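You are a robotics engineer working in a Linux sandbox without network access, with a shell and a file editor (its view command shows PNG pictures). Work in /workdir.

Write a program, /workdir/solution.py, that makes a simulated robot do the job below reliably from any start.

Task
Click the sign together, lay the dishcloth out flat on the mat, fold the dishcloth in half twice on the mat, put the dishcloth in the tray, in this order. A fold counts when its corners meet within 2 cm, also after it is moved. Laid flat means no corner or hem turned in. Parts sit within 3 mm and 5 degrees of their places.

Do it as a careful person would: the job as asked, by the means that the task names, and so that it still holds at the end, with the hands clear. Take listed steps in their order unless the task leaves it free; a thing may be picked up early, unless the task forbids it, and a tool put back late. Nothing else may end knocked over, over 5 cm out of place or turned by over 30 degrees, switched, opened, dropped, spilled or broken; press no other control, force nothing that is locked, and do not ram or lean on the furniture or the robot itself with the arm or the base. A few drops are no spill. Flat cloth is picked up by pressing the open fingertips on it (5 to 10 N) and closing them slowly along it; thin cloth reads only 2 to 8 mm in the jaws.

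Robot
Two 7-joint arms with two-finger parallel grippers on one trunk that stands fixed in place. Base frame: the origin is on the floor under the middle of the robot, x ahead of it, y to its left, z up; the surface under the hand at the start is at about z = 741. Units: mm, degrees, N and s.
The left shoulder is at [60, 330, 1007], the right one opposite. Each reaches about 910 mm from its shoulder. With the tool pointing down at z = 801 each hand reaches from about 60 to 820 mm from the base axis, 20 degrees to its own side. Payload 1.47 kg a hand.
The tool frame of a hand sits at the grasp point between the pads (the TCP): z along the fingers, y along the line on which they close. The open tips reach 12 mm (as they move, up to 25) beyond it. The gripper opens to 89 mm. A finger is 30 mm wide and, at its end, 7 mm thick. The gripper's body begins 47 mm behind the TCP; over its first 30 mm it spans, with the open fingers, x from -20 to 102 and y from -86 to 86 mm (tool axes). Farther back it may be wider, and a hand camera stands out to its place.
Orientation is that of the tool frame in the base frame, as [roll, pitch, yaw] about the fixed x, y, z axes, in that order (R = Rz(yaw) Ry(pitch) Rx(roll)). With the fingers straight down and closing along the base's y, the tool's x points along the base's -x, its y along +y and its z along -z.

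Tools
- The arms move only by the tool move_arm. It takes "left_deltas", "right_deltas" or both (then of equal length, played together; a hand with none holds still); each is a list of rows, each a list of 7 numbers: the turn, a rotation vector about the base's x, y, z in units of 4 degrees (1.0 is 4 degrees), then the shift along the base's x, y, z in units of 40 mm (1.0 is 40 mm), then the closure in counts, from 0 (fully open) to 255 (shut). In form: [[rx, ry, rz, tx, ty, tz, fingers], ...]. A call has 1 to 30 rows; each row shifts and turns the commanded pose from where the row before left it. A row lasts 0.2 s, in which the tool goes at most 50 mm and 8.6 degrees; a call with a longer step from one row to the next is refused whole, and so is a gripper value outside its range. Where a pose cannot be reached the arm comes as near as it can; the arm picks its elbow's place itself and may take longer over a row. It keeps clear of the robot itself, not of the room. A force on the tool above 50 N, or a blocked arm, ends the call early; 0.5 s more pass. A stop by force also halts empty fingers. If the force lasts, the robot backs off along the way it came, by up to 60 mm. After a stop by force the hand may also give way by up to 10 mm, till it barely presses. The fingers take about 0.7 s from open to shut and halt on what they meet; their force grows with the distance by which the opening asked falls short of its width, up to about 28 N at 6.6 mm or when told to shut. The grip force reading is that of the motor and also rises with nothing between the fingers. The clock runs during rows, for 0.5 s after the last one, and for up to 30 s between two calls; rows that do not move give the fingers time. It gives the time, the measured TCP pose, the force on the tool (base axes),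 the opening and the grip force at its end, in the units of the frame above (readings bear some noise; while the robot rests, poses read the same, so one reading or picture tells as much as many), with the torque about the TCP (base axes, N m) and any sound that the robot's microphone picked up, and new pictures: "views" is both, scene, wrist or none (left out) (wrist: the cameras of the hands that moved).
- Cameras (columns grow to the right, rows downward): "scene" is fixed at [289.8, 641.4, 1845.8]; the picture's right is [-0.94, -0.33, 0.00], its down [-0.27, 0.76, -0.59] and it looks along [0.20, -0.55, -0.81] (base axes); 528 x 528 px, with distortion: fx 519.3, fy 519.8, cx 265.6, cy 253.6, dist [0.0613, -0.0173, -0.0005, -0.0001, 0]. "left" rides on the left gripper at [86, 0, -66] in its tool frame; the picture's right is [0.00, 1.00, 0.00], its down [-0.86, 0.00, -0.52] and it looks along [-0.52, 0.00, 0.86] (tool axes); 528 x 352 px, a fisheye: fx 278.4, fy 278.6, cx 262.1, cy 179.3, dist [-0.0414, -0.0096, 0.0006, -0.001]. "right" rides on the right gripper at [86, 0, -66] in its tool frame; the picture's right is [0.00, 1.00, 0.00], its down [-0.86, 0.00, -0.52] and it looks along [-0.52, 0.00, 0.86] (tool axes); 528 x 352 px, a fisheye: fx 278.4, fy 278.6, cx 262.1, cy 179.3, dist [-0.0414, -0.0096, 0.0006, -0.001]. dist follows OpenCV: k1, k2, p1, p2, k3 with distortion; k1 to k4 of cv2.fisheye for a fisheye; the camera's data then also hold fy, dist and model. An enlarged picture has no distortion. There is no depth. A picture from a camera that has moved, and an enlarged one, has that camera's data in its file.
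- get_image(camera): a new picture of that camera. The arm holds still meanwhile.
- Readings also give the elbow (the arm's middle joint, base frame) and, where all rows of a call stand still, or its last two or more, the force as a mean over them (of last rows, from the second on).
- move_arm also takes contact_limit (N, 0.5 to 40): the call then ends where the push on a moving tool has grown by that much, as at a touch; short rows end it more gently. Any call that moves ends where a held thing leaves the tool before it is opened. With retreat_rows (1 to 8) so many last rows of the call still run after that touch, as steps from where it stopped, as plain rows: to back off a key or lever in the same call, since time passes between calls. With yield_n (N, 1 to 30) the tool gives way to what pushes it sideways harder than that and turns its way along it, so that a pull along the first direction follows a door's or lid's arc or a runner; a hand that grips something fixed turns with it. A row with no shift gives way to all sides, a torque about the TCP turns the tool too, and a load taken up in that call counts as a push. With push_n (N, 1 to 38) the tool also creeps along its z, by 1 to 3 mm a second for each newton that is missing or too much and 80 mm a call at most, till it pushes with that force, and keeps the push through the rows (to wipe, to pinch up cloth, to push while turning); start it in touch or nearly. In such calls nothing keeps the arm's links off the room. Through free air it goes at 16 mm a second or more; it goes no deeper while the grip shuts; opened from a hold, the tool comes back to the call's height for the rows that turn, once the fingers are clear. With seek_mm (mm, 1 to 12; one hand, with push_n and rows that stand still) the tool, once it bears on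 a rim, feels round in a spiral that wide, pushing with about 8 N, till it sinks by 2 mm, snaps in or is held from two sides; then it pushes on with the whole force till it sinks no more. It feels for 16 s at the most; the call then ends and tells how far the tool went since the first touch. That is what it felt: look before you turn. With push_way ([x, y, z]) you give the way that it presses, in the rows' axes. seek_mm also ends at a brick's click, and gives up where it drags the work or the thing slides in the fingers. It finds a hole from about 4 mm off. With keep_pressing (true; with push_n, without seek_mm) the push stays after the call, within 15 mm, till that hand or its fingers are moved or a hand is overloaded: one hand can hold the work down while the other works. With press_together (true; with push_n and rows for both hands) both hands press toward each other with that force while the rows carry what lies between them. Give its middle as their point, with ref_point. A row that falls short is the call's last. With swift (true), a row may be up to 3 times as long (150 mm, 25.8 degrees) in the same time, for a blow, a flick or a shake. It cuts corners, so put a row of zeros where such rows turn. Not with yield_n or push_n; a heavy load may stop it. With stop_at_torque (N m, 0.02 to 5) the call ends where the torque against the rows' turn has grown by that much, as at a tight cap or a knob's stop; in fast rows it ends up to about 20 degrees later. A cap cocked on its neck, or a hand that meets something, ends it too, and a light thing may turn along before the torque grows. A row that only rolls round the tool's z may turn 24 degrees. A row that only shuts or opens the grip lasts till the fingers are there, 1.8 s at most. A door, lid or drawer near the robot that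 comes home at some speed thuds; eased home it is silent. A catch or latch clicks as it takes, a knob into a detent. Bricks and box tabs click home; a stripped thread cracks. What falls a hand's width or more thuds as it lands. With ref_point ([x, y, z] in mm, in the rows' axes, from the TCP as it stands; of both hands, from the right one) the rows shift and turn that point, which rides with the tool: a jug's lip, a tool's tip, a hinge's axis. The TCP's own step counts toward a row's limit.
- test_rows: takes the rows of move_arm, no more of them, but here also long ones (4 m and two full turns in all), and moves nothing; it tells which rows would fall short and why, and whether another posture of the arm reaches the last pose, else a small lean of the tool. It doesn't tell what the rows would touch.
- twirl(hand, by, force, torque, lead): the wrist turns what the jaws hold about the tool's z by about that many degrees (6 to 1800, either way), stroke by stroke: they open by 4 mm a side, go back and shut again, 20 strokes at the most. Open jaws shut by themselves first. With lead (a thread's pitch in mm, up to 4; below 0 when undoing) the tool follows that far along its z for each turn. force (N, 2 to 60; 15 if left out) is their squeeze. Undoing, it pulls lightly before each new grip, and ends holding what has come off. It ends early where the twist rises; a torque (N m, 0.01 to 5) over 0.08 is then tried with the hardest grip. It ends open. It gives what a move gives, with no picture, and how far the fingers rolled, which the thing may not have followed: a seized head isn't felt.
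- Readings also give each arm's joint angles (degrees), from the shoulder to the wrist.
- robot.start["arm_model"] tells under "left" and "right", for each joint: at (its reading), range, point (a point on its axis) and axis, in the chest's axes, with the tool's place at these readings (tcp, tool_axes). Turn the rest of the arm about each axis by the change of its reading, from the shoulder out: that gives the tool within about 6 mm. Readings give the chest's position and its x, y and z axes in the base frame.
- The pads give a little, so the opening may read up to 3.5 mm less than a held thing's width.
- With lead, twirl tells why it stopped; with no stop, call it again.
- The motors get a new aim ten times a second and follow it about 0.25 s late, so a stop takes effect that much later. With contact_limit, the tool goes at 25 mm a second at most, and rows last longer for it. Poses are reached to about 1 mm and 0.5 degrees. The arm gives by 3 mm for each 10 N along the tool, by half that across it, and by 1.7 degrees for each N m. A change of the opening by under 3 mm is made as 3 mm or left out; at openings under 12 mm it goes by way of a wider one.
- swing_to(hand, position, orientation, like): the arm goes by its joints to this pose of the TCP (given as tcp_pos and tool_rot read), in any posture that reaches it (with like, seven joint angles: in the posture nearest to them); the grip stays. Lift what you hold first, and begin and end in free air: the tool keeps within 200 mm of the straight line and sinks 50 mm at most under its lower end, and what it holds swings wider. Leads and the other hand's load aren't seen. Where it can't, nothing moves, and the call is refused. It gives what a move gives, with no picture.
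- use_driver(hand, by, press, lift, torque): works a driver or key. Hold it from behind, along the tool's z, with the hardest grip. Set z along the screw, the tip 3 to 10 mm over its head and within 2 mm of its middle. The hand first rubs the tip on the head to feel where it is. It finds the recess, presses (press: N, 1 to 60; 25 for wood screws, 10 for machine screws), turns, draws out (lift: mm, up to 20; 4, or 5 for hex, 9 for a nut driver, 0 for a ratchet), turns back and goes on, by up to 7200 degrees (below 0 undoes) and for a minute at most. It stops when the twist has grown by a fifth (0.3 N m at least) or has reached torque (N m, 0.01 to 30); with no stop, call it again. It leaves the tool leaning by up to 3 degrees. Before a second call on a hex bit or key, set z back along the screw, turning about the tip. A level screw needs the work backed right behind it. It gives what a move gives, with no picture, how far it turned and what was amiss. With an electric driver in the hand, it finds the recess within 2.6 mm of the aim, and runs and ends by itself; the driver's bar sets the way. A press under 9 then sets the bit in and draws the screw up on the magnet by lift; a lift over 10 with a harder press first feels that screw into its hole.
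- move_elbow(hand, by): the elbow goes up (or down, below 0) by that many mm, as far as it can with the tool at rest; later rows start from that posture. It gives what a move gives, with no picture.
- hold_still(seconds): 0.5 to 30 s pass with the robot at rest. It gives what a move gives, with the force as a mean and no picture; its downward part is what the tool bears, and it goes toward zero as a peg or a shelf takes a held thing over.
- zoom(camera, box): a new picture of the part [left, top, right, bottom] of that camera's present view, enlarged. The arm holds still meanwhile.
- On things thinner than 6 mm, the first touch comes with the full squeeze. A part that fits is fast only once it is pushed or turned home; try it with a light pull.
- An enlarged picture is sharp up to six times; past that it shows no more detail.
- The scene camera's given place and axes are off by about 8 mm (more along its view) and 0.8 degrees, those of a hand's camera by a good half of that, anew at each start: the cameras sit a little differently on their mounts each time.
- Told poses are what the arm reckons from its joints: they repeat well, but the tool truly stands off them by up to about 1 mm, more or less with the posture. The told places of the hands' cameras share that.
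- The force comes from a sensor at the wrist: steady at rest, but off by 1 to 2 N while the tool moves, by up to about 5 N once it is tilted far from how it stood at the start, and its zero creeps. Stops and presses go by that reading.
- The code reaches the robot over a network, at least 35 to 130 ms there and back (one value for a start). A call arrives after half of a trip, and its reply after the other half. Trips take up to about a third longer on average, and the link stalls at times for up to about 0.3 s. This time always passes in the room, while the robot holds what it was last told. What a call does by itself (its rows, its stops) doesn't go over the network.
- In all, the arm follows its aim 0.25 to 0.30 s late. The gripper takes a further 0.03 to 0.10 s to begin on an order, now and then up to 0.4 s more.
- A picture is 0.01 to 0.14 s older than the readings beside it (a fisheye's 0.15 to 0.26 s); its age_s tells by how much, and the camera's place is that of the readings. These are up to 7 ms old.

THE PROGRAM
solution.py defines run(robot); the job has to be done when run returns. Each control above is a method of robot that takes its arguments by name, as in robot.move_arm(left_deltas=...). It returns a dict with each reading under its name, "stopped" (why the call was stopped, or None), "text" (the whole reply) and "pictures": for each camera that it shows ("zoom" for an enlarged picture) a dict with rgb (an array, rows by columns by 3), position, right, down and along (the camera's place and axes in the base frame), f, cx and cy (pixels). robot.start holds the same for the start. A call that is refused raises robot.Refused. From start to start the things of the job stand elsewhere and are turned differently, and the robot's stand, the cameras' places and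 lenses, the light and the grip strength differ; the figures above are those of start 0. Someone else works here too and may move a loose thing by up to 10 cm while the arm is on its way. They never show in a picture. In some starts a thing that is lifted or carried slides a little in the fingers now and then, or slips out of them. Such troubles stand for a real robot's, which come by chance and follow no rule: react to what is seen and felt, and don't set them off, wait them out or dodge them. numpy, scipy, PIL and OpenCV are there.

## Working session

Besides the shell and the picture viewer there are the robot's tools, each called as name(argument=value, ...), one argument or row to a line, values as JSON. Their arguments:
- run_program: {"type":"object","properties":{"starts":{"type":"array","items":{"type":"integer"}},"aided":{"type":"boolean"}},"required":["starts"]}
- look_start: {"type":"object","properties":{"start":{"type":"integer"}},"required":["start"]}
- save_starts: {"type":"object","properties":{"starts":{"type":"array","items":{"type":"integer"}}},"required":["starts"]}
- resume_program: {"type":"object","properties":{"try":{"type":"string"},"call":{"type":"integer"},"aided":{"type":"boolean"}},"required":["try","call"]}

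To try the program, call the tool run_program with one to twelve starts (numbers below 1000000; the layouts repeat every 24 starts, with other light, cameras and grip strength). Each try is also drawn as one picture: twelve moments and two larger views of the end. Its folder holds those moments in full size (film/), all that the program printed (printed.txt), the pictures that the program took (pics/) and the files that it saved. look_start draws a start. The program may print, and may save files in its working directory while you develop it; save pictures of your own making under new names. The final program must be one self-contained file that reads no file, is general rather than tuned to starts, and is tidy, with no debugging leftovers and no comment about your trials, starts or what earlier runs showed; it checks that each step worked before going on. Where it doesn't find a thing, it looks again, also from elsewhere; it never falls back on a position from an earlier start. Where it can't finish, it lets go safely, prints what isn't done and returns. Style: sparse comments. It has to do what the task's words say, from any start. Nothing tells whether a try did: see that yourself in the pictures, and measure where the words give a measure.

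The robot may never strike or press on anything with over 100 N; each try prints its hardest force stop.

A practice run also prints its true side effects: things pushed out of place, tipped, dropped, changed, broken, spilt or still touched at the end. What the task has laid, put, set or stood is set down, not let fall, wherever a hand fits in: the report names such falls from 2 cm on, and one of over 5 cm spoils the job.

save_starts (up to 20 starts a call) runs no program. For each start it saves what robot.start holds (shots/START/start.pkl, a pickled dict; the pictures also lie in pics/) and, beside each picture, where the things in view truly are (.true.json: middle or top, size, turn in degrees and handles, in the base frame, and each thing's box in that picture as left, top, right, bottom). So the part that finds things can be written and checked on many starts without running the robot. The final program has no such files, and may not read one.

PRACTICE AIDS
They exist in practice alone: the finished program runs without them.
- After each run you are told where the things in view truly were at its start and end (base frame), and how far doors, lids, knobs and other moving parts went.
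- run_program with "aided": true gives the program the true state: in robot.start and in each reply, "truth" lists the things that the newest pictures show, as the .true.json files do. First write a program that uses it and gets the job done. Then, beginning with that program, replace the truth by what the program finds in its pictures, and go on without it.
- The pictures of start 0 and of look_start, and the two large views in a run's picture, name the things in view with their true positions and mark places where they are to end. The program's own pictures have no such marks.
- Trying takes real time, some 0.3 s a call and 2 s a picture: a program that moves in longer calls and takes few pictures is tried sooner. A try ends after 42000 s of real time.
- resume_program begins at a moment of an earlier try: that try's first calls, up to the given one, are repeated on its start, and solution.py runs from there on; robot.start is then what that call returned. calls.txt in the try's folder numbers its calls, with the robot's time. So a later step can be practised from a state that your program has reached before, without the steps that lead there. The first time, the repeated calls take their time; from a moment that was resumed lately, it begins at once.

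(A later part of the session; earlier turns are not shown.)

```bash
cd /workdir; wc -l src/*.py; cat src/e_chart.py
```

```text
   418 src/a_core.py
    91 src/b_view.py
   126 src/c_fit.py
   259 src/d_parts.py
   153 src/dbg.py
   472 src/e_chart.py
   160 src/f_plan.py
   460 src/g_sign.py
   300 src/h_cloth.py
   238 src/i_fold.py
    98 src/j_main.py
  2775 total


# ---------------------------------------------------------------- finding things

# Ranges of log R/G, log B/G and log G, each less the table's own.
SHADES = {
    "table": ((-0.09, 0.06), (-0.10, 0.20), (-1.2, 0.5)),
    "mat": ((0.04, 0.135), (-0.32, -0.19), (-0.3, 0.5)),
    "tray": ((-0.14, 0.15), (-0.45, -0.15), (0.42, 2)),
    "paper": ((0.11, 0.25), (-0.30, -0.12), (0.05, 2)),
    "black": ((0.08, 0.26), (-0.25, -0.09), (-1.5, -0.1)),
    "steel": ((0.09, 0.24), (-0.225, -0.08), (0.0, 2)),
    "grey": ((0.08, 0.26), (-0.25, -0.08), (-1.7, 0.5)),
    "red": ((0.62, 3), (-0.45, 0.05), (-1.5, 0.3)),
    "yellow": ((0.1, 0.55), (-3, -0.58), (-1, 2)),
    "brown": ((0.27, 0.62), (-0.95, -0.37), (-0.9, 0.6)),
    "cloth": ((0.145, 3), (-0.37, -0.19), (-1.3, 2)),
}
CELL = 2.0
KIT = ((Foot, 1), (Card, 1), (Clip, 1), (Frame, 1), (Post, 2))
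OUTLOOKS = {"left": ((430, 400), (640, 420), (640, 140)), "right": ((640, -60), (640, -350), (440, -130))}


def shades(view):
    """The picture's colours less those of the table, which is the bluest large thing in it.

    Burnt-out white is taken for cloth next to red stripes, and for the tray or paper elsewhere.
    """
    rgb = cv2.GaussianBlur(view.rgb, (0, 0), 0.9)
    r, g, b = np.log(rgb + 4).transpose(2, 0, 1)
    colours = np.stack([r - g, b - g, g], -1)
    lit = colours[g > np.percentile(g, 90) - 1.3]
    blueness = lit[:, 1] - lit[:, 0]
    mode = np.percentile(blueness, 96)
    for _ in range(3):
        mode = np.median(blueness[np.abs(blueness - mode) < 0.08])
    colours -= np.median(lit[np.abs(blueness - mode) < 0.08], 0)
    burnt = (rgb.max(-1) > 243) & (rgb.min(-1) > 180)
    striped = cv2.dilate(np.uint8(colours[..., 0] > 0.35), np.ones((31, 31)))[burnt]
    colours[burnt] = np.where(striped[:, None], (0.27, -0.27, 1), (0.13, -0.27, 1))
    return colours


def matches(colours, shade):
    low, high = np.transpose(SHADES[shade])
    return ((colours > low) & (colours < high)).all(-1)


def grown(mask, mm):
    """The mask grown by so many millimetres, or shrunk if below zero."""
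    if mm < 0:
        return ~grown(~mask, -mm)
    return cv2.distanceTransform(np.uint8(~mask), cv2.DIST_L2, 5) <= mm / CELL


def largest(mask):
    _, labels, stats, _ = cv2.connectedComponentsWithStats(np.uint8(mask))
    return labels == 1 + stats[1:, 4].argmax() if len(stats) > 1 else mask


def footprint(pieces, half):
    mask = np.zeros((2 * half + 1, 2 * half + 1), np.uint8)
    for piece in pieces:
        cv2.fillConvexPoly(mask, cv2.convexHull(np.int32((piece[:, 1::-1] / CELL + half) * 16)), 1, shift=4)
    return mask > 0


def share(layer, mask):
    """The mean of a layer under a mask, for each place of the mask."""
    return cv2.filter2D(layer, -1, np.float32(mask) / mask.sum(), borderType=cv2.BORDER_CONSTANT)


class Chart:
    """The table seen from above, put together from wide pictures."""

    def __init__(self, views, low=(130, -720), high=(1030, 800)):
        self.views = views
        self.grid = np.stack(np.meshgrid(*(np.arange(a, a + (b - a) // (4 * CELL) * 4 * CELL - 1, CELL) for a, b in zip(low[:2], high[:2])), indexing="ij"), -1)
        self.colours = [shades(view) for view in views]
        self.free = [~own_hand(view, 5 if view.mount.any() else 16) & (colours[..., 2] > -1.7)
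                     for view, colours in zip(views, self.colours)]

    def cover(self, pieces, margin=5):
        """Leaves out whatever these pieces account for."""
        self.free = [free & ~stencil(view, pieces, margin) for view, free in zip(self.views, self.free)]

    def layer(self, shade, z):
        """For each cell at this height, how far the pictures show this shade there; steep views count most."""
        coarse = cv2.resize(self.grid, None, fx=0.25, fy=0.25)
        points = np.dstack([coarse, np.full(coarse.shape[:2], z)])
        shown, seen = 0, 0.02
        for view, colours, free in zip(self.views, self.colours, self.free):
            pixels, weight = (cv2.resize(np.float32(values), self.grid.shape[1::-1])
                              for values in (view.project(points), unit(view.origin - points)[..., 2] ** 6))
            both = cv2.remap(np.float32(np.dstack([matches(colours, shade) & free, free])), pixels, None, cv2.INTER_LINEAR)
            shown, seen = shown + both[..., 0] * weight, seen + both[..., 1] * weight
        return shown / seen

    def best(self, score, yaws):
        """The best value, place and yaw of a map that is made for each yaw."""
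        found = []
        for yaw in yaws:
            values = score(turn(Z, yaw))
            cell = np.unravel_index(values.argmax(), values.shape)
            found.append((values[cell], at(self.grid[cell], TABLE), yaw))
        return max(found, key=lambda way: way[0])

    def slab(self, evidence, size, yaws):
        piece = block((-size[0] / 2, size[0] / 2), (-size[1] / 2, size[1] / 2), (0,))

        def score(R):
            return share(evidence, footprint([piece @ R.T], int(norm(piece[0]) / CELL) + 2))

        return self.best(score, self.best(score, yaws)[2] + np.arange(-2, 2.1, 0.5))

    def find(self, kind, allowed, disturbed):
        """Score and pose for each way in which such a part may lie, the likeliest first."""
        found = [(self.spot(kind, R, allowed), handicap) for R, handicap in kind.lies if disturbed or kind is not Card or not handicap]
        return [way[0] for way in sorted(found, key=lambda way: way[1] - way[0][0])]

    def spot(self, kind, R, allowed):
        """Score and pose of the likeliest part of this kind that lies in orientation R, at any yaw."""
        model = kind(Z * 0, R)
        pieces = placed(model.solid, -model.centre, R)
        floor, top, raised = np.vstack(pieces)[:, 2].min(), np.vstack(pieces)[:, 2].max(), kind.raised * model.upright
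        cuts = [(self.layer(kind.shade, round(TABLE + raised + (top - floor) * level)),
                 [piece * kind.core for piece in pieces if piece[:, 2].min() <= floor + (top - floor) * level <= piece[:, 2].max()])
                for level in kind.levels]
        clutter = 0.5 * self.layer("cloth", 741) + self.layer("brown", 750) if kind is Post else 0

        def score(spin):
            masks = [footprint(placed(cut, 0, spin), 44) for _, cut in cuts]
            around = grown(masks[0], 20) & ~grown(masks[0], 10)
            inside = np.mean([share(layer, mask) for (layer, _), mask in zip(cuts, masks)], 0)
            return (inside - share(0.7 * cuts[0][0] + clutter, around)) * allowed

        value, p, yaw = self.best(score, range(0, 360 if kind is Frame else 180, 10))
        return value, (p + Z * (raised - floor) - turn(Z, yaw) @ model.centre, turn(Z, yaw) @ R)


def look_over(rig, shift=0):
    """Wide pictures of the whole table, each with the camera that took it."""
    views = {}
    for hand in rig.hands:
        hand.other.park()
        hand.grip(89)
        for place in OUTLOOKS[hand.side]:
            place = at(place, TABLE) + shift * Y - abs(shift) * X
            R = tool(0 if place[0] > 560 else hand.outward(place), 31)
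            hand.go(hand.eye.pose(place, R, 390), R)
            views[hand.eye.wide()] = hand.eye
    return views


def find_furniture(rig, chart):
    """Places the table's edges, the mat, the leaflet and the carton."""
    table, paper = chart.layer("table", 741), chart.layer("paper", 741)
    rig.low, rig.high = np.percentile(chart.grid[grown(grown(table > 0.5, -8), 8)], (0.05, 99.95), axis=0)
    sure, p, yaw = chart.slab(chart.layer("mat", 741) - table, (330, 460), range(-16, 17, 4))
    rig.mat = at(p, MAT), yaw

    def foot_line(R):
        bands = ([block((0, 24), (-210, 210), (0,))], [block((-20, 0), (-210, 210), (0,))],
                 [block((0, 24), (212 * s, 240 * s), (0,)) for s in (1, -1)])
        return sum(share(layer, footprint(placed(band, 0, R), 130)) for layer, band in zip((paper, table, table / 2), bands))

    upright, p, yaw = chart.best(foot_line, range(-40, 41, 2))
    if sure < 0.5 or upright < 1.5:
        raise Failed("the mat and the leaflet are not in sight")
    R = turn(Z, yaw)
    rig.fixtures = {"leaflet": [Box(p + R @ (96 + 46 * s, 0, 133), R @ turn(Y, -19 * s), (12, 424, 284)) for s in (-1, 1)]}
    brown = largest(grown(grown(chart.layer("brown", 810) > 0.5, -25), 25))
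    if brown.any():
        middle, size, yaw = cv2.minAreaRect(np.float32(chart.grid[brown]))
        rig.fixtures["carton"] = [Box(at(middle, TABLE + 58), turn(Z, yaw), (*np.maximum(np.add(size, 30), 200), 116))]


def walls(tray):
    """The tray's flared walls, each in three bands."""
    leans, boxes = np.array([45, 32]), []
    for axis, sign, depth in itertools.product((0, 1), (1, -1), (11, 32, 53)):
        half = tray.half[:2] - 1.5 - depth * sin(leans) / cos(leans)
        boxes.append(Box(tray.centre + Z * (32 - depth) + tray.R[:, axis] * sign * half[axis], tray.R @ turn((Y, -X)[axis], sign * leans[axis]),
                         np.where(np.arange(3) == axis, 6, (*(2 * half), 22 / cos(leans[axis])))))
    return boxes


def find_tray(rig, chart):
    evidence = chart.layer("tray", 803) - chart.layer("table", 803) - chart.layer("mat", 803)
    evidence -= chart.grid[..., 1] > rig.mat[0][1] - 150
    sure, p, yaw = chart.slab(evidence, (406, 274), range(-90, 90, 4))
    dbg2('tray sure %.2f' % sure, p, yaw)  #dbg
    if sure < 0.3:
        raise Failed("the tray is not in sight")
    rig.tray = Box(p + Z * 32, turn(Z, yaw), (412, 280, 64))
    rig.fixtures["tray"] = walls(rig.tray)


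def mask_known(rig, chart, sought=None):
    """Covers all that is known in the pictures and returns the cells in which a part could be."""
    lettering = Box(rig.mat[0] - heading(rig.mat[1]) * 141, turn(Z, rig.mat[1]), (16, 120, 1))
    floor = Box(at(rig.tray.centre, TABLE), rig.tray.R, (290, 200, 1))
    for view, free in zip(chart.views, chart.free):
        ground = view.onto(np.indices(view.size).T, TABLE)[..., :2]
        free &= ((ground > rig.low + 10) & (ground < rig.high - 10)).all(-1)
    for box in itertools.chain([lettering, floor], *(boxes for name, boxes in rig.fixtures.items()
                                                     if name != "block" or type(sought) is not Card)):
        chart.cover([box.lattice()], 4)
    for part in rig.parts:
        if not part.stands_on(sought):
            chart.cover(part.pieces(), 2)
    allowed = ((chart.grid > rig.low + 25) & (chart.grid < rig.high - 25)).all(-1)
    return allowed & (rig.fixtures["leaflet"][0].distance(np.dstack([chart.grid, np.full(allowed.shape, TABLE)])) > 4)


def find_parts(rig, views):
    """Adds the parts that are not accounted for, leaving out places where a closer look has shown nothing."""
    chart = Chart(views, rig.low, rig.high)
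    free = mask_known(rig, chart) * np.clip(1.25 - norm(chart.grid - rig.mat[0][:2]) / 1500, 0, 1)
    for kind, count in KIT:
        allowed = free.copy()
        for part in rig.doubted:
            allowed *= (norm(chart.grid - part.centre[:2]) > 30) | (type(part) is not kind)
        for _ in range(count - len(rig.all(kind))):
            sure, pose = chart.find(kind, allowed, rig.disturbed)[0]
            if sure > 0.33:
                rig.parts.append(kind(*pose))
                chart.cover(rig.parts[-1].pieces(), 6)


def settle_on(rig, part, views, reach):
    """Fits a part that rests on the table; returns the share of its outline that the pictures confirm."""
    lean, rise = 3 if type(part) is Card and part.in_block else 0, 0.3 if views[0].mount.any() else 5
    return measure(rig, part, views, (reach, reach, rise), (lean, 0, reach),
                   [r for r in (12, 8, 5, 3, 2, 1, 0.6) if r <= 1.5 * reach], turn(Z, bearing(part.R[:, 0])))


def best_fit(rig, part, sighting, view):
    """Support and pose of the part near a rough sighting; a partial fit, as of a half-hidden part, serves as a new sighting."""
    fits = []
    for _ in range(3):
        for guess in sighting.guesses():
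            part.place(*guess)
            fits.append((settle_on(rig, part, [view], 6) - 0.17 * (type(part) is Post and part.upright), part.pose))
        support, pose = max(fits, key=lambda way: way[0])
        former, sighting = sighting, type(part)(*pose)
        if not 0.35 < support < 0.8 or norm(sighting.centre - former.centre) < 4:
            break
    return support, pose


def recognise(rig, part, eye):
    """Searches for the part around its last place and measures it."""
    kind, before = type(part), part.pose
    chart = Chart([eye.wide()], part.centre - 170, part.centre + 170)
    nearness = np.clip(1.1 - norm(chart.grid - part.centre[:2]) / 400, 0, 1)
    found = chart.find(kind, mask_known(rig, chart, part) * nearness, rig.disturbed)
    if found[0][0] < 0.25:
        return False
    sightings = [kind(p, R @ turn(Z, 180) if kind is Foot and R[:, 0] @ part.R[:, 0] < 0 else R)
                 for sure, (p, R) in found[:None if rig.disturbed else 1] if sure > 0.25]
    view = eye.zoom(sightings[0].centre, 170)
    support, pose = max((best_fit(rig, part, sighting, view) for sighting in sightings), key=lambda way: way[0])
    part.confirmed = support > 0.63
    part.place(*(pose if part.confirmed else before))
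    if part.confirmed:
        part.read(view)
        chart.cover(part.pieces(), 3)
        cloth = grown(grown(chart.layer("cloth", TABLE + 5) > 0.5, -6), 6)
        part.touches_cloth = (cloth & (norm(chart.grid - part.centre[:2]) < 30)).sum() > 10
        dbg2('near cloth', part.name, np.min(norm(chart.grid - part.centre[:2])[cloth], initial=200).round(), part.touches_cloth)  #dbg
        if kind is Card and part.in_block:
            rig.fixtures["block"] = [Box(at(part.p, TABLE + 10), turn(Z, bearing(part.R[:, 0])), (76, 28, 20))]
    return part.confirmed


def inspect(rig, part, anew=True):
    """Looks at a part from close by, from several places if need be, and anew if it lies far off; tells whether it is there."""
    hands = sorted((hand for hand in rig.hands if not hand.held), key=lambda hand: norm(part.p - hand.chain.shoulder))
    tried, expected = [], part.centre
    for hand in hands:
        spots = hand.eye.vantages(part.centre, hand.outward(part.p) + np.arange(-70, 71, 35), (20, 35, 50, 65), (250,), alone=True)

        def drawback(spot):
            camera = spot[0] + spot[1] @ hand.eye.place
            ray = unit(part.centre - camera)
            hidden = np.any([box.hides(camera, part.pieces()[0], 4) for box in neighbours(rig, part)], 0).mean()
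            askance = abs(abs(ray @ part.R[:, 1]) - part.facing) * (abs(part.R[2, 1]) < 0.5)
            return (spot[3] + 8 * (1 + ray[2]) + 12 * askance + 15 * hidden
                    + sum(max(0, 40 - norm(turn_between(R, spot[1]))) for R in tried) / 4)

        for _ in range(min(len(spots), 3 - len(tried))):
            spot = min(spots, key=drawback)
            tried.append(spot[1])
            hand.other.park()
            hand.grip(89)
            hand.go(*spot[:3])
            if recognise(rig, part, hand.eye):
                return not anew or norm(part.centre - expected) < 70 or inspect(rig, part, False)
    return False


def take_stock(rig, views, kinds):
    """Finds parts in the wide pictures and keeps those of these kinds only if a closer look bears them out."""
    for _ in range(4):
        find_parts(rig, views)
        wrong = [part for kind in kinds for part in rig.all(kind) if not (part.host or part.confirmed or inspect(rig, part))]
        rig.doubted += wrong
        rig.parts = [part for part in rig.parts if part not in wrong]
        if not wrong:
            return


def votes(rig, kind, view):
    """What each pixel says for or against a part of this kind along its ray.

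    What known things hide does not count against it, and a ground that may have its shade counts less for it.
    """
    colours, mat = shades(view), Box(rig.mat[0], turn(Z, rig.mat[1]), (340, 470, 1))
    top = block(*np.transpose([rig.low, rig.high]), (TABLE,))
    ground = view.onto(np.indices(view.size).T, TABLE)
    doubtful = ((ground < top[0] - Z) | (ground > top[-1] + Z)).any(-1)
    doubtful |= stencil(view, [box.lattice() for name in ("leaflet", "carton") for box in rig.fixtures.get(name, [])], 2)
    match = matches(colours, kind.shade) | matches(colours, "grey") & (mat.distance(ground) > 3) & (kind is Frame)
    known = [piece for part in rig.parts for piece in part.pieces()] + [box.lattice() for box in rig.fixtures.get("block", [])]
    alike = [piece for part in rig.parts if part.shade == kind.shade for piece in part.pieces()]
    return np.where(match, 1 - 0.6 * doubtful, -2.0 * ~stencil(view, known, 1)) * ~stencil(view, alike, 2) * ~own_hand(view, 5)


class Hull:
    """For each cell of space, how far the pictures agree on a part of this kind there."""

    def __init__(self, rig, kind, views, low, high, cell):
        self.foot, self.kind, self.low, self.cell = rig.all(Foot)[0], kind, at(np.maximum(low[:2], rig.low + 20), TABLE + 1), cell
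        spans = [np.arange(a, b, cell) for a, b in zip(self.low, at(np.minimum(high[:2], rig.high - 20), TABLE + 200))]
        self.grid = np.stack(np.meshgrid(*spans, indexing="ij"), -1)
        total = sum(cv2.remap(np.float32(votes(rig, kind, view)), np.float32(view.project(self.grid)).reshape(len(self.grid), -1, 2),
                              None, cv2.INTER_LINEAR) for view in views)
        self.values, leaflet = np.clip(total / 3, -1, 1).reshape(self.grid.shape[:3]), rig.fixtures["leaflet"][0]
        live, self.gaps = self.values > -1, np.full(self.values.shape, 99.0)
        self.gaps[live] = rig.clearance(np.pad(self.grid[live], ((0, 0), (0, 1)))[:, None])
        behind = (self.grid - leaflet.centre) @ leaflet.R
        self.values[(self.gaps < -2) | (behind[..., 0] > 0) & (np.abs(behind[..., 1]) < 220)] = -1

    def at(self, points):
        """The agreement at these points, and how far they are from anything that could bear the part."""
        cells = np.rint((points - self.low) / self.cell).astype(int)
        inside = np.clip(cells, 0, np.subtract(self.values.shape, 1))
        index = tuple(np.moveaxis(inside, -1, 0))
        return np.where((cells == inside).all(-1), self.values[index], -1), self.gaps[index]

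    def tumbled(self):
        """Scores and poses of the part in any orientation, found by letting random ones climb."""
        rng, model = np.random.default_rng(0), self.kind(0 * Z, np.eye(3))
        points, seeds = model.marrow(), self.grid[self.values > 0.35]
        if not len(seeds):
            return []

        def score(centres, turns):
            values, gaps = self.at(np.einsum("nij,kj->nki", turns.as_matrix(), points) + centres[:, None])
            return values.mean(1) - np.clip(gaps.min(1) - 6, 0, 40) / 40 - norm((centres - self.foot.p)[:, :2]) / 2000

        turns = Rotation.from_quat(rng.normal(size=(20000, 4)))
        centres = rng.choice(seeds, len(turns)) - turns.apply(rng.choice(points, len(turns)))
        scores = score(centres, turns)
        for spread in np.repeat((8, 5, 3, 2, 1), 12):
            best = scores.argsort()[-int(80 * spread):]
            centres, turns, scores = centres[best], turns[best], scores[best]
            moved = centres + rng.normal(0, spread / 2, centres.shape)
            turned = Rotation.from_rotvec(rng.normal(0, spread / 50, centres.shape)) * turns
            now = score(moved, turned)
            better = now > scores
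            centres[better], scores[better] = moved[better], now[better]
            turns = Rotation.from_quat(np.where(better[:, None], turned.as_quat(), turns.as_quat()))
        return [(value, (centre - R @ model.centre, R)) for value, centre, R in zip(scores, centres, turns.as_matrix())]

    def perched(self):
        """Scores and poses of a post that stands on the foot; only its top shows."""
        places = block(range(-50, 51, 2), range(-24, 25, 2), (14,)) @ self.foot.R.T + self.foot.p
        scores = self.at(places[:, None] + barrel([(6, 60), (3, 60), (2, 68)]))[0].mean(1)
        return [(scores.max(), (places[scores.argmax()], np.eye(3)))]

    def likeliest(self, count):
        """The best few poses that differ from each other, as parts."""
        found = []
        for score, pose in sorted(self.tumbled() + (self.perched() if self.kind is Post else []), key=lambda way: -way[0]):
            part = self.kind(*pose)
            if score > 0.1 and all(norm(part.centre - other.centre) > 8 or abs(part.R[:, 2] @ other.R[:, 2]) < 0.9 for other in found):
                found.append(part)
                dbg2('  hull', part.name, round(float(score), 2), fmt(part.centre), fmt(part.R.T * 100))  #dbg
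                if len(found) == count:
                    break
        return found


def circle(rig, point):
    """Wide and enlarged pictures of a place from up to four different sides."""
    wides, zooms, rays = [], [], []
    for hand in sorted(rig.hands, key=lambda hand: -norm(point - hand.chain.shoulder)):
        spots = hand.eye.vantages(point, hand.outward(point) + np.arange(-90, 91, 30), (10, 30, 50, 65), (250,), alone=True)
        spots = [(spot, unit(point - spot[0] - spot[1] @ hand.eye.place)) for spot in spots]
        for _ in range(min(len(spots), 4 - len(rays) if rays or norm(point - hand.chain.shoulder) < norm(point - hand.other.chain.shoulder) else 2)):
            spot, ray = min(spots, key=lambda way: way[0][3] / 40 - min((norm(way[1] - ray) for ray in rays), default=0) + 0.5 * way[1][2])
            rays.append(ray)
            with contextlib.suppress(Failed):
                hand.other.park()
                hand.grip(89)
                hand.go(*spot[:3])
                wides.append(hand.eye.wide())
                zooms.append(hand.eye.zoom(point, 170))
    return wides, zooms


def examine(rig, kind, centre, expected=()):
    """Looks from several sides for a part that rests at this place in whatever way; adds and returns it if it is there."""
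    (wides, zooms), foot, fits = circle(rig, centre), rig.all(Foot)[0], []
    if KEEP_HUNT: pickle.dump(dict(kind=kind.__name__, centre=centre, expected=[q.pose for q in expected], views=[[({**v.picture, 'rgb': cv2.imencode('.png', v.picture['rgb'])[1]}, v.p, v.R, v.width, v.mount) for v in vs] for vs in (wides, zooms)]), open('hunt%d.pkl' % len(LOG), 'wb')); keep(rig, 'huntstate%d.pkl' % len(LOG))  #dbg
    if not wides:
        return None
    if expected:
        settle_on(rig, foot, zooms, 4)
    hull = Hull(rig, kind, wides, centre - 90, centre + 90, 2.5)
    for sighting in (*expected, *hull.likeliest(3)):
        for part in (kind(*guess) for guess in sighting.guesses()[:None if kind is Post else 1]):
            rig.parts.append(part)
            support = measure(rig, part, zooms, (4, 4, 4), (5, 5, 5))
            fits.append((support + 0.2 * hull.at(part.marrow() @ part.R.T + part.centre)[0].mean(), rig.parts.pop()))
    support, part = max(fits, key=lambda way: way[0], default=(0, None))
    if support < 0.58:
        return None
    part.read(max(zooms, key=lambda view: abs(view.axes[2] @ part.R[:, 1])))
    part.confirmed = True
    rig.parts.append(part)
    dbg('HUNTED', part.name, round(support, 2), fmt(part.centre), fmt(part.R.T * 100))  #dbg
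    return part


def hunt(rig, kind, views):
    """Searches the table for a part that has come to rest in some odd way, leaning or lying on other things."""
    table = Hull(rig, kind, views, rig.low, rig.high, 5)
    for _ in range(3):
        rough = table.likeliest(1)
        if not rough or examine(rig, kind, rough[0].centre):
            return
        table.values[norm(table.grid - rough[0].centre) < 45] = -1


def survey(rig):
    """Charts the table and calibrates both cameras on the sign's foot."""
    views = {}
    for shift in (0, 60, -60):
        views.update(look_over(rig, shift))
        try:
            chart = Chart(list(views))
            find_furniture(rig, chart)
            find_tray(rig, chart)
            take_stock(rig, list(views), [Foot])
            for foot, hand in itertools.product(rig.all(Foot), rig.hands):
                if not hand.eye.calibrated:
                    calibrate(hand, foot)
        except Failed as why:
            print(f"Looking again: {why}.")
        if all(hand.eye.calibrated for hand in rig.hands):
            break
        rig.parts, rig.doubted = [], []
    else:
        raise Failed("the things on the table were not found")
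    chart = Chart([view.mounted(eye.mount) for view, eye in views.items()])
    find_furniture(rig, chart)
    find_tray(rig, chart)
    rig.parts = rig.all(Foot)
    take_stock(rig, chart.views, [kind for kind, _ in KIT])
```

```bash
cd /workdir; cat src/g_sign.py
```

```text
# ---------------------------------------------------------------- handling the parts

SEATS = ((Post, Foot, (32, 0, 14)), (Post, Foot, (-32, 0, 14)), (Frame, Foot, (0, 0, 74)),
         (Card, Frame, (0, 0, 17)), (Clip, Card, (0, 0, 50)))
SEARCH = ((0, 0), (0, 1), (0, -1), (1.3, 0), (-1.3, 0), (0, 2), (0, -2), (0, 3.1), (0, -3.1), (0, 4.2), (0, -4.2))


def locate(rig, kind):
    """A loose part of this kind; if one is missing the table is searched again, and from under the cloth."""
    for shift in (0, 60, -60, None):
        loose = sorted((part for part in rig.all(kind) if not part.host), key=lambda part: part.fumbled)
        if any(part.touches_cloth for part in loose[:1]) and kind is not Card:
            uncover(rig)
        for part in loose:
            if not (part.confirmed or inspect(rig, part)):
                rig.parts.remove(part)
                rig.strayed = True
        if len(rig.all(kind)) == dict(KIT)[kind]:
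            if loose[0].touches_cloth and kind is not Card and not rig.uncovered:
                return locate(rig, kind)
            return loose[0]
        if shift is None:
            raise Hopeless(f"the {kind.__name__.lower()} was not found")
        if shift == 60 or not (shift or rig.strayed):
            uncover(rig)
        rig.doubted, views = [], list(look_over(rig, shift))
        take_stock(rig, views, [kind])
        if len(rig.all(kind)) < dict(KIT)[kind] and rig.strayed:
            hunt(rig, kind, views)


def look_again(hand, part):
    """Measures a part from the place where the hand waits to take it."""
    part.confirmed, part.fumbled, hand.rig.fumbles = False, part.fumbled + 1, hand.rig.fumbles + 1
    if settle_on(hand.rig, part, [hand.eye.zoom(part.centre, 130)], 4) < max(0.3, 0.82 - 0.2 * hand.rig.fumbles):
        raise Failed(f"the {part.name} has been moved")


def take_hold(hand, part, width, hold, back=Z):
    """Counts the part as held if the fingers have shut to its width; if not they open and draw back."""
    if not -4.5 < hand.width - width < 2.5 or hand.width < 0.3:
        hand.grip(opening_for(width))
        hand.move(hand.aim_p + back * HOVER)
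        part.missed += 1
        raise Failed(f"the {part.name} was not gripped")
    R = hand.R @ hold[1].T
    part.place(hand.p - R @ hold[0], R, holder=hand)
    hand.held, hand.squeezed, hand.rig.fumbles = part, float(hand.width), 0


def pick(hand, part, grip):
    p, R = compose(part.pose, grip.take)
    hand.other.park()
    hand.grip(opening_for(grip.width))
    hand.go(p + grip.back * HOVER, R)
    look_again(hand, part)
    p, R = compose(part.pose, grip.take)
    hand.move(p + grip.back * 35, R, rest=1)
    hand.play(hand.line(p, step=5), contact_limit=5)
    if (hand.p - p) @ grip.back < 3:
        hand.grip(0)
    take_hold(hand, part, grip.width, grip.hold, grip.back)
    hand.move(hand.aim_p + grip.back * 18, step=4)
    hand.move(hand.aim_p + grip.back * (HOVER - 18), step=12)


def hand_over(card, give, take, goal, grip):
    """One hand pinches the flat card by its ends, with a corner of each fingertip, and holds it out for the other to take by its faces."""
    giver, taker, (p, R) = give.hand, take.hand, give.track[0]
    pinched = card.R.T @ (p - card.p), card.R.T @ R
    taker.park()
    taker.grip(opening_for(grip.width))
    giver.grip(89)
    giver.go(p + lead(R) * 60, R, give.posture)
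    look_again(giver, card)
    (low, R), *track = carrying(card, pinched, goal)
    giver.home_in(low + Z * 5, R)
    giver.play([(None, None, None)] * 8, push_n=8, push_way=DOWN)
    giver.play([(None, None, w) for w in (85, 81, 77, 73, 0, 0, 0, 0)], push_n=8, push_way=DOWN)
    take_hold(giver, card, 84, pinched)
    try:
        together([giver], [[(p, R, None) for p, R in track]])
        p, R = take.track[0]
        taker.go(p + lead(R) * 60, R, take.posture)
        still_held(giver)
        measure(giver.rig, card, [giver.eye.zoom(card.centre, 130)], (0.5, 1, 3), (8, 1, 1), axes=card.R)
        p, R = compose(card.pose, grip.hold)
        taker.move(p + lead(R) * 35, R)
        taker.move(p, step=6, rest=1)
        taker.grip(0)
        take_hold(taker, card, grip.width, grip.hold, -R[:, 2])
    except Failed:
        if giver.held:
            still_held(giver)
            giver.play(giver.line(at(giver.aim_p, low[2]), step=5), contact_limit=2.5)
            let_go(giver, (at(card.p, MAT), card.R))
        raise
    giver.held = None
    giver.grip(89)
    giver.move(giver.aim_p - giver.aim_R[:, 2] * 80, step=10)
    giver.park()
    taker.play(taker.line(taker.aim_p + Z * 90, step=12))


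def lose(hand, part, how):
    """Gives a part up as fallen from where it last was."""
    part.fallen, part.confirmed, hand.rig.strayed = True, False, True
    part.place(at(part.p, TABLE), turn(Z, hand.outward(part.p) + 90))
    raise Failed(f"the {part.name} {how}")


def still_held(hand):
    if hand.width < hand.squeezed - min(2, hand.squeezed / 2):
        part, hand.held = hand.held, None
        lose(hand, part, "slipped out of the fingers")


def tool_for(hand, pose):
    """The pose of the tool that brings the held part to this pose."""
    p, R = hand.held.local
    return pose[0] - pose[1] @ R.T @ p, pose[1] @ R.T


def let_go(hand, pose, host=None):
    hand.grip(opening_for(hand.squeezed))
    part, hand.held = hand.held, None
    part.place(*pose, host=host)
    top = max(piece[:, 2].max() for piece in part.pieces())
    hand.move(at(hand.aim_p, max(hand.aim_p[2] + HOVER, top + 40)), step=12)


def set_down(hand, pose):
    p, R = tool_for(hand, pose)
    hand.go(p + Z * HOVER, R)
    still_held(hand)
    part = hand.held
    if not hand.play(hand.line(p + Z * 14, step=5), contact_limit=5):
        hand.play(hand.line(p - Z * 3, step=3), contact_limit=2.5)
    part.confirmed, part.fumbled = abs(hand.p[2] - p[2]) < 4 and type(part) is Post, 0
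    let_go(hand, pose)


def watch(hand, point):
    """Brings the other camera to look at the point along this hand's closing line; returns the cameras that see it."""
    watcher = hand.other
    watcher.grip(89)
    spots = watcher.eye.vantages(point, watcher.outward(point) + np.arange(-60, 61, 20), (50, 65, 78), (270, 340), 8)
    arm = hand.body(hand.q[None], hand.width)[0]
    arm = arm[arm[:, 3] > 10]

    def drawback(spot):
        camera = spot[0] + spot[1] @ watcher.eye.place
        line = np.linspace(camera, point, 12)[:-1, None]
        gap = (norm(line - arm[:, :3]) - arm[:, 3]).min()
        return (spot[3] + 12 * (1 - abs(unit(point - camera) @ hand.R[:, 1])) + max(0, 30 - gap) / 4
                + max(0, 45 - watcher.room(spot[2][None], 89)[0]) / 4)

    for spot in sorted(spots, key=drawback)[:3]:
        try:
            watcher.go(*spot[:3])
            return [hand.eye, watcher.eye.agreeing_with(hand.eye)]
        except Failed:
            continue
    return [hand.eye]


def find_in_fingers(hand, views):
    """Measures the held part, which may have slid or turned between the pads; returns the share of its outline that is seen."""
    part, (p, R), fits = hand.held, hand.held.pose, []
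    for twist, slid in itertools.product((0, 10, -10, 22, -22, 34, -34), (0, 8, 16)):
        if fits and fits[0][0] > 0.93 or abs(twist) > 10 and max(fits, key=lambda way: way[0])[0] > 0.6:
            break
        spin = turn(hand.R[:, 1], twist)
        part.place(hand.p + spin @ (p - hand.p) - Z * slid, spin @ R, hand)
        fits.append((measure(hand.rig, part, views, (4, 0.5, 4), (0.3, 4, 0.3), axes=hand.R) + 0.08 * (not fits), part.pose))
    support, pose = max(fits, key=lambda way: way[0])
    part.place(*(pose if support > 0.45 else (p, R)), hand)
    return support


def sight_in(hand, eyes, foot, host):
    """Measures the held part and the sign with both cameras; along the sign the watching one alone compares the two."""
    rig, part = hand.rig, hand.held
    near = [eye.zoom(part.centre, 140) for eye in eyes]
    if find_in_fingers(hand, near) <= 0.45:
        raise Failed(f"the {part.name} is not seen in the fingers")
    whole = [eye.zoom((foot.centre + host.centre) / 2, 170 + host.p[2] - TABLE) for eye in eyes]
    if settle_on(rig, foot, whole, 6) < (0.35 if foot.confirmed else 0.5):
        raise Failed("the foot has been moved")
    if host is not foot:
        measure(rig, host, [eye.zoom(host.centre, 140) for eye in eyes], (0, 0.7, 0.7), (0.7, 0.3, 0.5), (3, 2, 1, 0.6), host.R)
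    if type(part) in (Card, Clip):
        for thing, views in ((part, near), (foot, whole)):
            measure(rig, thing, views[-1:], (2, 0, 0), (0, 0, 0), (3, 2, 1, 0.6), foot.R)


def has_slid(hand, eyes):
    """Measures the held part again; tells whether it has come to sit differently in the fingers."""
    part, (p, R) = hand.held, hand.held.pose
    still_held(hand)
    support = find_in_fingers(hand, [eye.zoom(part.centre, 140) for eye in eyes])
    dbg('slid?', round(support, 2), (part.p - p).round(1), turn_between(R, part.R).round(1))  #dbg
    if support > 0.7 and (abs(part.p[2] - p[2]) > 2.5 or norm(turn_between(R, part.R)) > 3):
        return True
    part.place(p, R, hand)
    return False


def feel_in(hand, eyes, pose, axes):
    """Lowers the held part at places around its seat till it enters; returns the force before that, or None if the part has slid."""
    rig, part, clicks, zero = hand.rig, hand.held, hand.rig.clicks, hand.force
    (p, R), stops, resists = tool_for(hand, pose), [], part.resists
    if hand.play(hand.line(p + Z * (part.travel + 5), step=2.5), contact_limit=4):
        if rig.clicks > clicks:
            return zero
        if has_slid(hand, eyes):
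            return None
        raise Failed(f"the {part.name} meets something above its seat")
    for along, across in SEARCH[:7 if type(part) is Card else None]:
        hand.home_in(p + axes @ (along, across, 0) + Z * (part.travel + 5), R)
        zero = hand.force
        hand.play(hand.line(hand.aim_p - Z * (part.travel + 6), step=2), contact_limit=3)
        dbg(part.name, along, across, 'left', hand.p - p, hand.force)  #dbg
        if hand.p[2] > p[2] + resists and rig.clicks == clicks:
            bear_down(hand, zero, 6, p[2])
            dbg('  pushed', hand.p - p, hand.force)  #dbg
        if hand.p[2] < p[2] + resists or rig.clicks > clicks:
            return zero
        stops.append(hand.p[2] - p[2])
        resists = part.resists + max(0, np.median(stops) - part.travel - 2) * (len(stops) > 1)
        if len(stops) % 3 == 2 and has_slid(hand, eyes):
            return None
    raise Failed(f"the {part.name} does not go in")


def click_in(hand, foot, host, seat):
    """Fits the held part into its seat, which is given in the host's frame."""
    rig, part = hand.rig, hand.held
    p, R = tool_for(hand, compose(host.pose, seat))
    hand.other.park()
    hand.go(p + Z * HOVER, R)
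    still_held(hand)
    eyes = watch(hand, (part.centre + compose(host.pose, seat)[0]) / 2)
    sight_in(hand, eyes, foot, host)
    pose, clicks = compose(host.pose, seat), rig.clicks
    p, R = tool_for(hand, pose)
    hand.move(p + Z * HOVER, R)
    for _ in range(3):
        if (zero := feel_in(hand, eyes, pose, host.R)) is not None:
            break
    else:
        raise Failed(f"the {part.name} keeps sliding in the fingers")
    home = rig.clicks > clicks or bear_down(hand, zero, part.takes, tool_for(hand, pose)[0][2] - 5)
    let_go(hand, pose, host)
    if not home:
        press_home(rig, part)


def bear_down(hand, zero, limit, lowest):
    """Pushes straight down till a click is heard or the limit is reached, then eases off; tells whether it got so far.

    Under load the arm gives outward and pitches, which would jam the part; each step takes that back.
    """
    p, R, aim_R, clicks = hand.p, hand.R, hand.aim_R, hand.rig.clicks
    way = -Z - 0.27 * heading(hand.outward(p))
    for _ in range(20):
        sideways = at(0.3 * (hand.force - zero) + (p - hand.p) * (0.3 if hand.held else 1), 0)
        step = (hand.aim_p + min(3.5, limit / 3) * way + sideways, R @ hand.R.T @ hand.aim_R, None)
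        stopped = hand.play([step, (None, None, None)])
        dbg2('     ', (hand.p - p).round(1), (hand.force - zero).round(1), stopped or '', 'snap' if 'snap' in hand.rig.reading['text'] else '')  #dbg
        home = hand.rig.clicks > clicks or (hand.force - zero)[2] > limit
        if home or stopped or hand.p[2] < lowest:
            break
    hand.play(hand.line(hand.p, aim_R, rows=4))
    return home


def press_home(rig, part):
    """Presses on the part with the shut fingertips, or their lower edge where the tool leans; tells whether it is felt to be home."""
    top, lift, ways = part.p + part.R[:, 2] * part.crown, Z * (part.height - part.crown + 30), []
    tilts = np.repeat((0, 15, 30), 4)
    tools = np.array([tool(bearing(part.R[:, 0]) + spin, tilt) for spin, tilt in zip(itertools.cycle((0, 90, 180, 270)), tilts)])
    places = top - tools[:, :, 2] * tip(0) + tools[:, :, 0] * 14 * (tilts > 0)[:, None]
    for hand in rig.hands:
        q, strain = hand.chain.postures(places, tools)
        strain = np.maximum(strain, hand.chain.solve(places + lift, tools, q, relax=0)[1])
        cost = strain + tilts / 5 + 100 * (hand.room(q, 0, [other for other in rig.parts if other.host], alone=True) < 5)
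        cost += 50 * (part.crown < part.height) * (np.abs(tools[:, :, 0] @ part.R[:, 0]) > 0.5) * (tilts > 0)
        ways.append((cost.min(), hand, places[cost.argmin()], tools[cost.argmin()]))
    _, hand, p, R = min(ways, key=lambda way: way[0])
    hand.other.park()
    hand.grip(0)
    hand.go(p + lift, R)
    hand.home_in(p + Z * 14, R)
    zero = hand.force
    hand.play(hand.line(hand.aim_p - Z * 17, step=3), contact_limit=3)
    dbg('press left', hand.p - p, hand.side, round(np.degrees(np.arccos(min(1, -R[2, 2])))))  #dbg
    home = bear_down(hand, zero, 38, p[2] - 6) and hand.p[2] < p[2] + 1.5
    dbg2('pressed', hand.p - p)  #dbg
    hand.move(p + lift)
    return home


def proudness(rig, part):
    """How far a fitted part stands above its seat; None if it is not seen there."""
    foot = rig.all(Foot)[0]
    seat, place = part.local, foot.local
    hands = sorted(rig.hands, key=lambda hand: norm(part.p - hand.chain.shoulder))
    for hand in hands:
        spots = hand.eye.vantages(part.centre, hand.outward(part.p) + np.arange(-40, 41, 20), (50, 65), (260,), alone=True)
        for spot in sorted(spots, key=lambda spot: spot[3] + 6 * abs(spot[1][:, 0] @ foot.R[:, 0]) - 4 * spot[1][2, 2])[:1]:
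            hand.other.park()
            hand.grip(89)
            hand.go(*spot[:3])
            views = [hand.eye.zoom((part.centre + foot.centre) / 2, 150 + part.p[2] - TABLE)]
            rig.parts.remove(part)
            if settle_on(rig, foot, views, 4) < 0.6:
                settle_on(rig, foot, views, 8)
            rig.parts.append(part)
            support = measure(rig, part, views, (1.5, 0.5, 5), (0.5, 1.5, 0.5), axes=part.R)
            proud, part.local, foot.local = part.local[0][2] - seat[0][2], seat, place
            dbg('check', part.name, round(support, 2), round(proud, 1))  #dbg
            if support > 0.5:
                return proud
    return None


def back_off(rig):
    """Takes both hands up and away from whatever they are close to."""
    for hand in rig.hands:
        hand.aim_p, hand.aim_R = hand.p, hand.R
        if hand.held is None and hand.opening < 20:
            hand.grip(45)
        if hand.room(hand.q[None], hand.width, alone=True)[0] < 25:
            hand.play(hand.line(hand.p + Z * 60, step=12))


def free_spot(rig):
    spots = np.array([rig.mat[0] + (dx, dy, 0) for dx in (0, -70, 60) for dy in (-40, -130, 40)])
    return spots[np.minimum(rig.clearance(np.c_[spots, np.zeros(len(spots))][:, None], floor=False), 130).argmax()]


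def make_sure(rig, part):
    """Looks at a fitted part and presses it home if it stands proud; tells whether it is seen in its seat."""
    for attempt in range(3):
        proud = proudness(rig, part)
        if proud is None or proud < 2:
            return proud is not None
        if press_home(rig, part) and attempt:
            return True
    raise Hopeless(f"the {part.name} does not go home")


def fetch(rig, part, seat):
    """Gets the part into a hand and returns the pose in which that hand can seat it, or else takes a step toward that."""
    seats, spot = [(seat[0], seat[1] @ turn(Z, spin)) for spin in part.spins], free_spot(rig)
    if way := part.missed < 2 and plan(rig, part, seats, spot):
        hand, grip, pose, final = way
        dbg('PLAN', part.name, hand.side, final)  #dbg
        pick(hand, part, grip)
        return pose if final else set_down(hand, pose)
    if way := part.missed < 2 and type(part) is Card and part.flat and plan_hand_over(rig, part, seats, spot):
        dbg('HANDOVER', way[0].hand.side, way[0].cost, way[1].cost, fmt(way[2][0]), fmt(way[2][1][:, 2] * 100), fmt(way[0].track[0][1].T * 100))  #dbg
        hand_over(part, *way[:-1])
        return way[-1]
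    part.confirmed, part.missed = False, 0
    for foot in rig.all(Foot):
        if norm(part.centre - foot.p) < 200:
            inspect(rig, foot)
    stance = way_out(rig, part, spot)
    dbg('DRAG', part.name, stance.hand.side, stance.cost, fmt(part.centre), fmt(stance.track[-1][0] - stance.track[0][0]), fmt(stance.track[0][1] * 100))  #dbg
    slide([stance], 10)
    before = part.pose
    part.place(part.p + stance.track[-1][0] - stance.track[0][0], part.R)
    if not inspect(rig, part):
        part.place(*before)
    return None


def look_on_sign(rig, part, p, R):
    """Looks for a part that has fallen at its seat; it may have dropped in or, if it is the card, stick there askew."""
    kind = type(part)
    expected = [kind(p + Z * up, R) for up in (0, part.travel / 2, part.travel)]
    askew = [R @ turn(Y, twist) for twist in (32, -32) if kind is Card]
    rig.parts.remove(part)
    if not examine(rig, kind, expected[0].centre, expected + [kind(expected[1].centre - A[:, 2] * part.height / 2, A) for A in askew]):
        rig.parts.append(part)


def dropped_in(rig, kind, host, seat):
    """Presses home a loose part that is known to sit in its seat; tells whether there was one."""
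    for part in rig.all(kind):
        if part.confirmed and not (part.host or part.holder) and part.sits_in(*compose(host.pose, seat)):
            part.place(*compose(host.pose, seat), host=host)
            felt = press_home(rig, part)
            if not (make_sure(rig, part) or felt):
                lose(rig.right, part, "is not in its place")
            return True
    return False


def mount(rig, kind, host, place):
    """Gets one part into its place on the host, picking up from wherever a failed attempt has left off."""
    foot, seat, troubles = rig.all(Foot)[0], (np.array(place, float), np.eye(3)), 0
    foot.confirmed = False
    for _ in range(18):
        hand = next((hand for hand in rig.hands if hand.held), None)
        try:
            for part in rig.all(kind):
                if part.host and norm(part.local[0] - place) < 10:
                    if make_sure(rig, part):
                        return
                    lose(rig.right, part, "is not in its place")
                fallen, part.fallen = part.fallen, False
                if fallen and norm((part.p - compose(host.pose, seat)[0])[:2]) < 30:
                    look_on_sign(rig, part, *compose(host.pose, seat))
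            if hand:
                still_held(hand)
                if not inspect(rig, foot) or troubles % (4 if kind is Card else 2) == 0:
                    put_aside(hand)
                    if not (foot.confirmed or inspect(rig, foot)):
                        raise Failed("the foot was not found")
                    continue
            else:
                part = locate(rig, kind)
                if dropped_in(rig, kind, host, seat):
                    return
                pose = fetch(rig, part, compose(host.pose, seat))
                if not pose:
                    continue
                hand, seat = part.holder, (seat[0], host.R.T @ pose[1])
            click_in(hand, foot, host, seat)
        except Failed as why:
            print(f"Trying again: {why}.")
            troubles += 1
            back_off(rig)
    raise Hopeless(f"the {kind.__name__.lower()} could not be fitted")


def put_aside(hand):
    """Sets the held part down on the mat in the way that suits the arm best."""
    part = hand.held
    rests = part.rests(free_spot(hand.rig)) or Part.rests(part, free_spot(hand.rig))
    rests += [(p, R @ turn(Z, spin)) for p, R in rests for spin in part.spins if type(part) is Post]
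    rests, lifts = zip(*[((p + Z * lift, R), lift) for p, R in rests for lift in (0, 5, 10)])
    hold = (-part.local[1].T @ part.local[0], part.local[1].T)
    hand.held = None
    cost = effort(hand, [Grip(hold, hold, hand.squeezed, True, 0)], rests, part)[0] + np.multiply(lifts, 5)
    hand.held = part
    if not np.isfinite(cost.min()):
        raise Failed(f"the {part.name} cannot be set down")
    hand.other.park()
    set_down(hand, rests[cost.argmin()])


def build_sign(rig):
    for kind, host, place in SEATS:
        mount(rig, kind, next(part for part in rig.all(host) if host is Foot or part.host), place)
```

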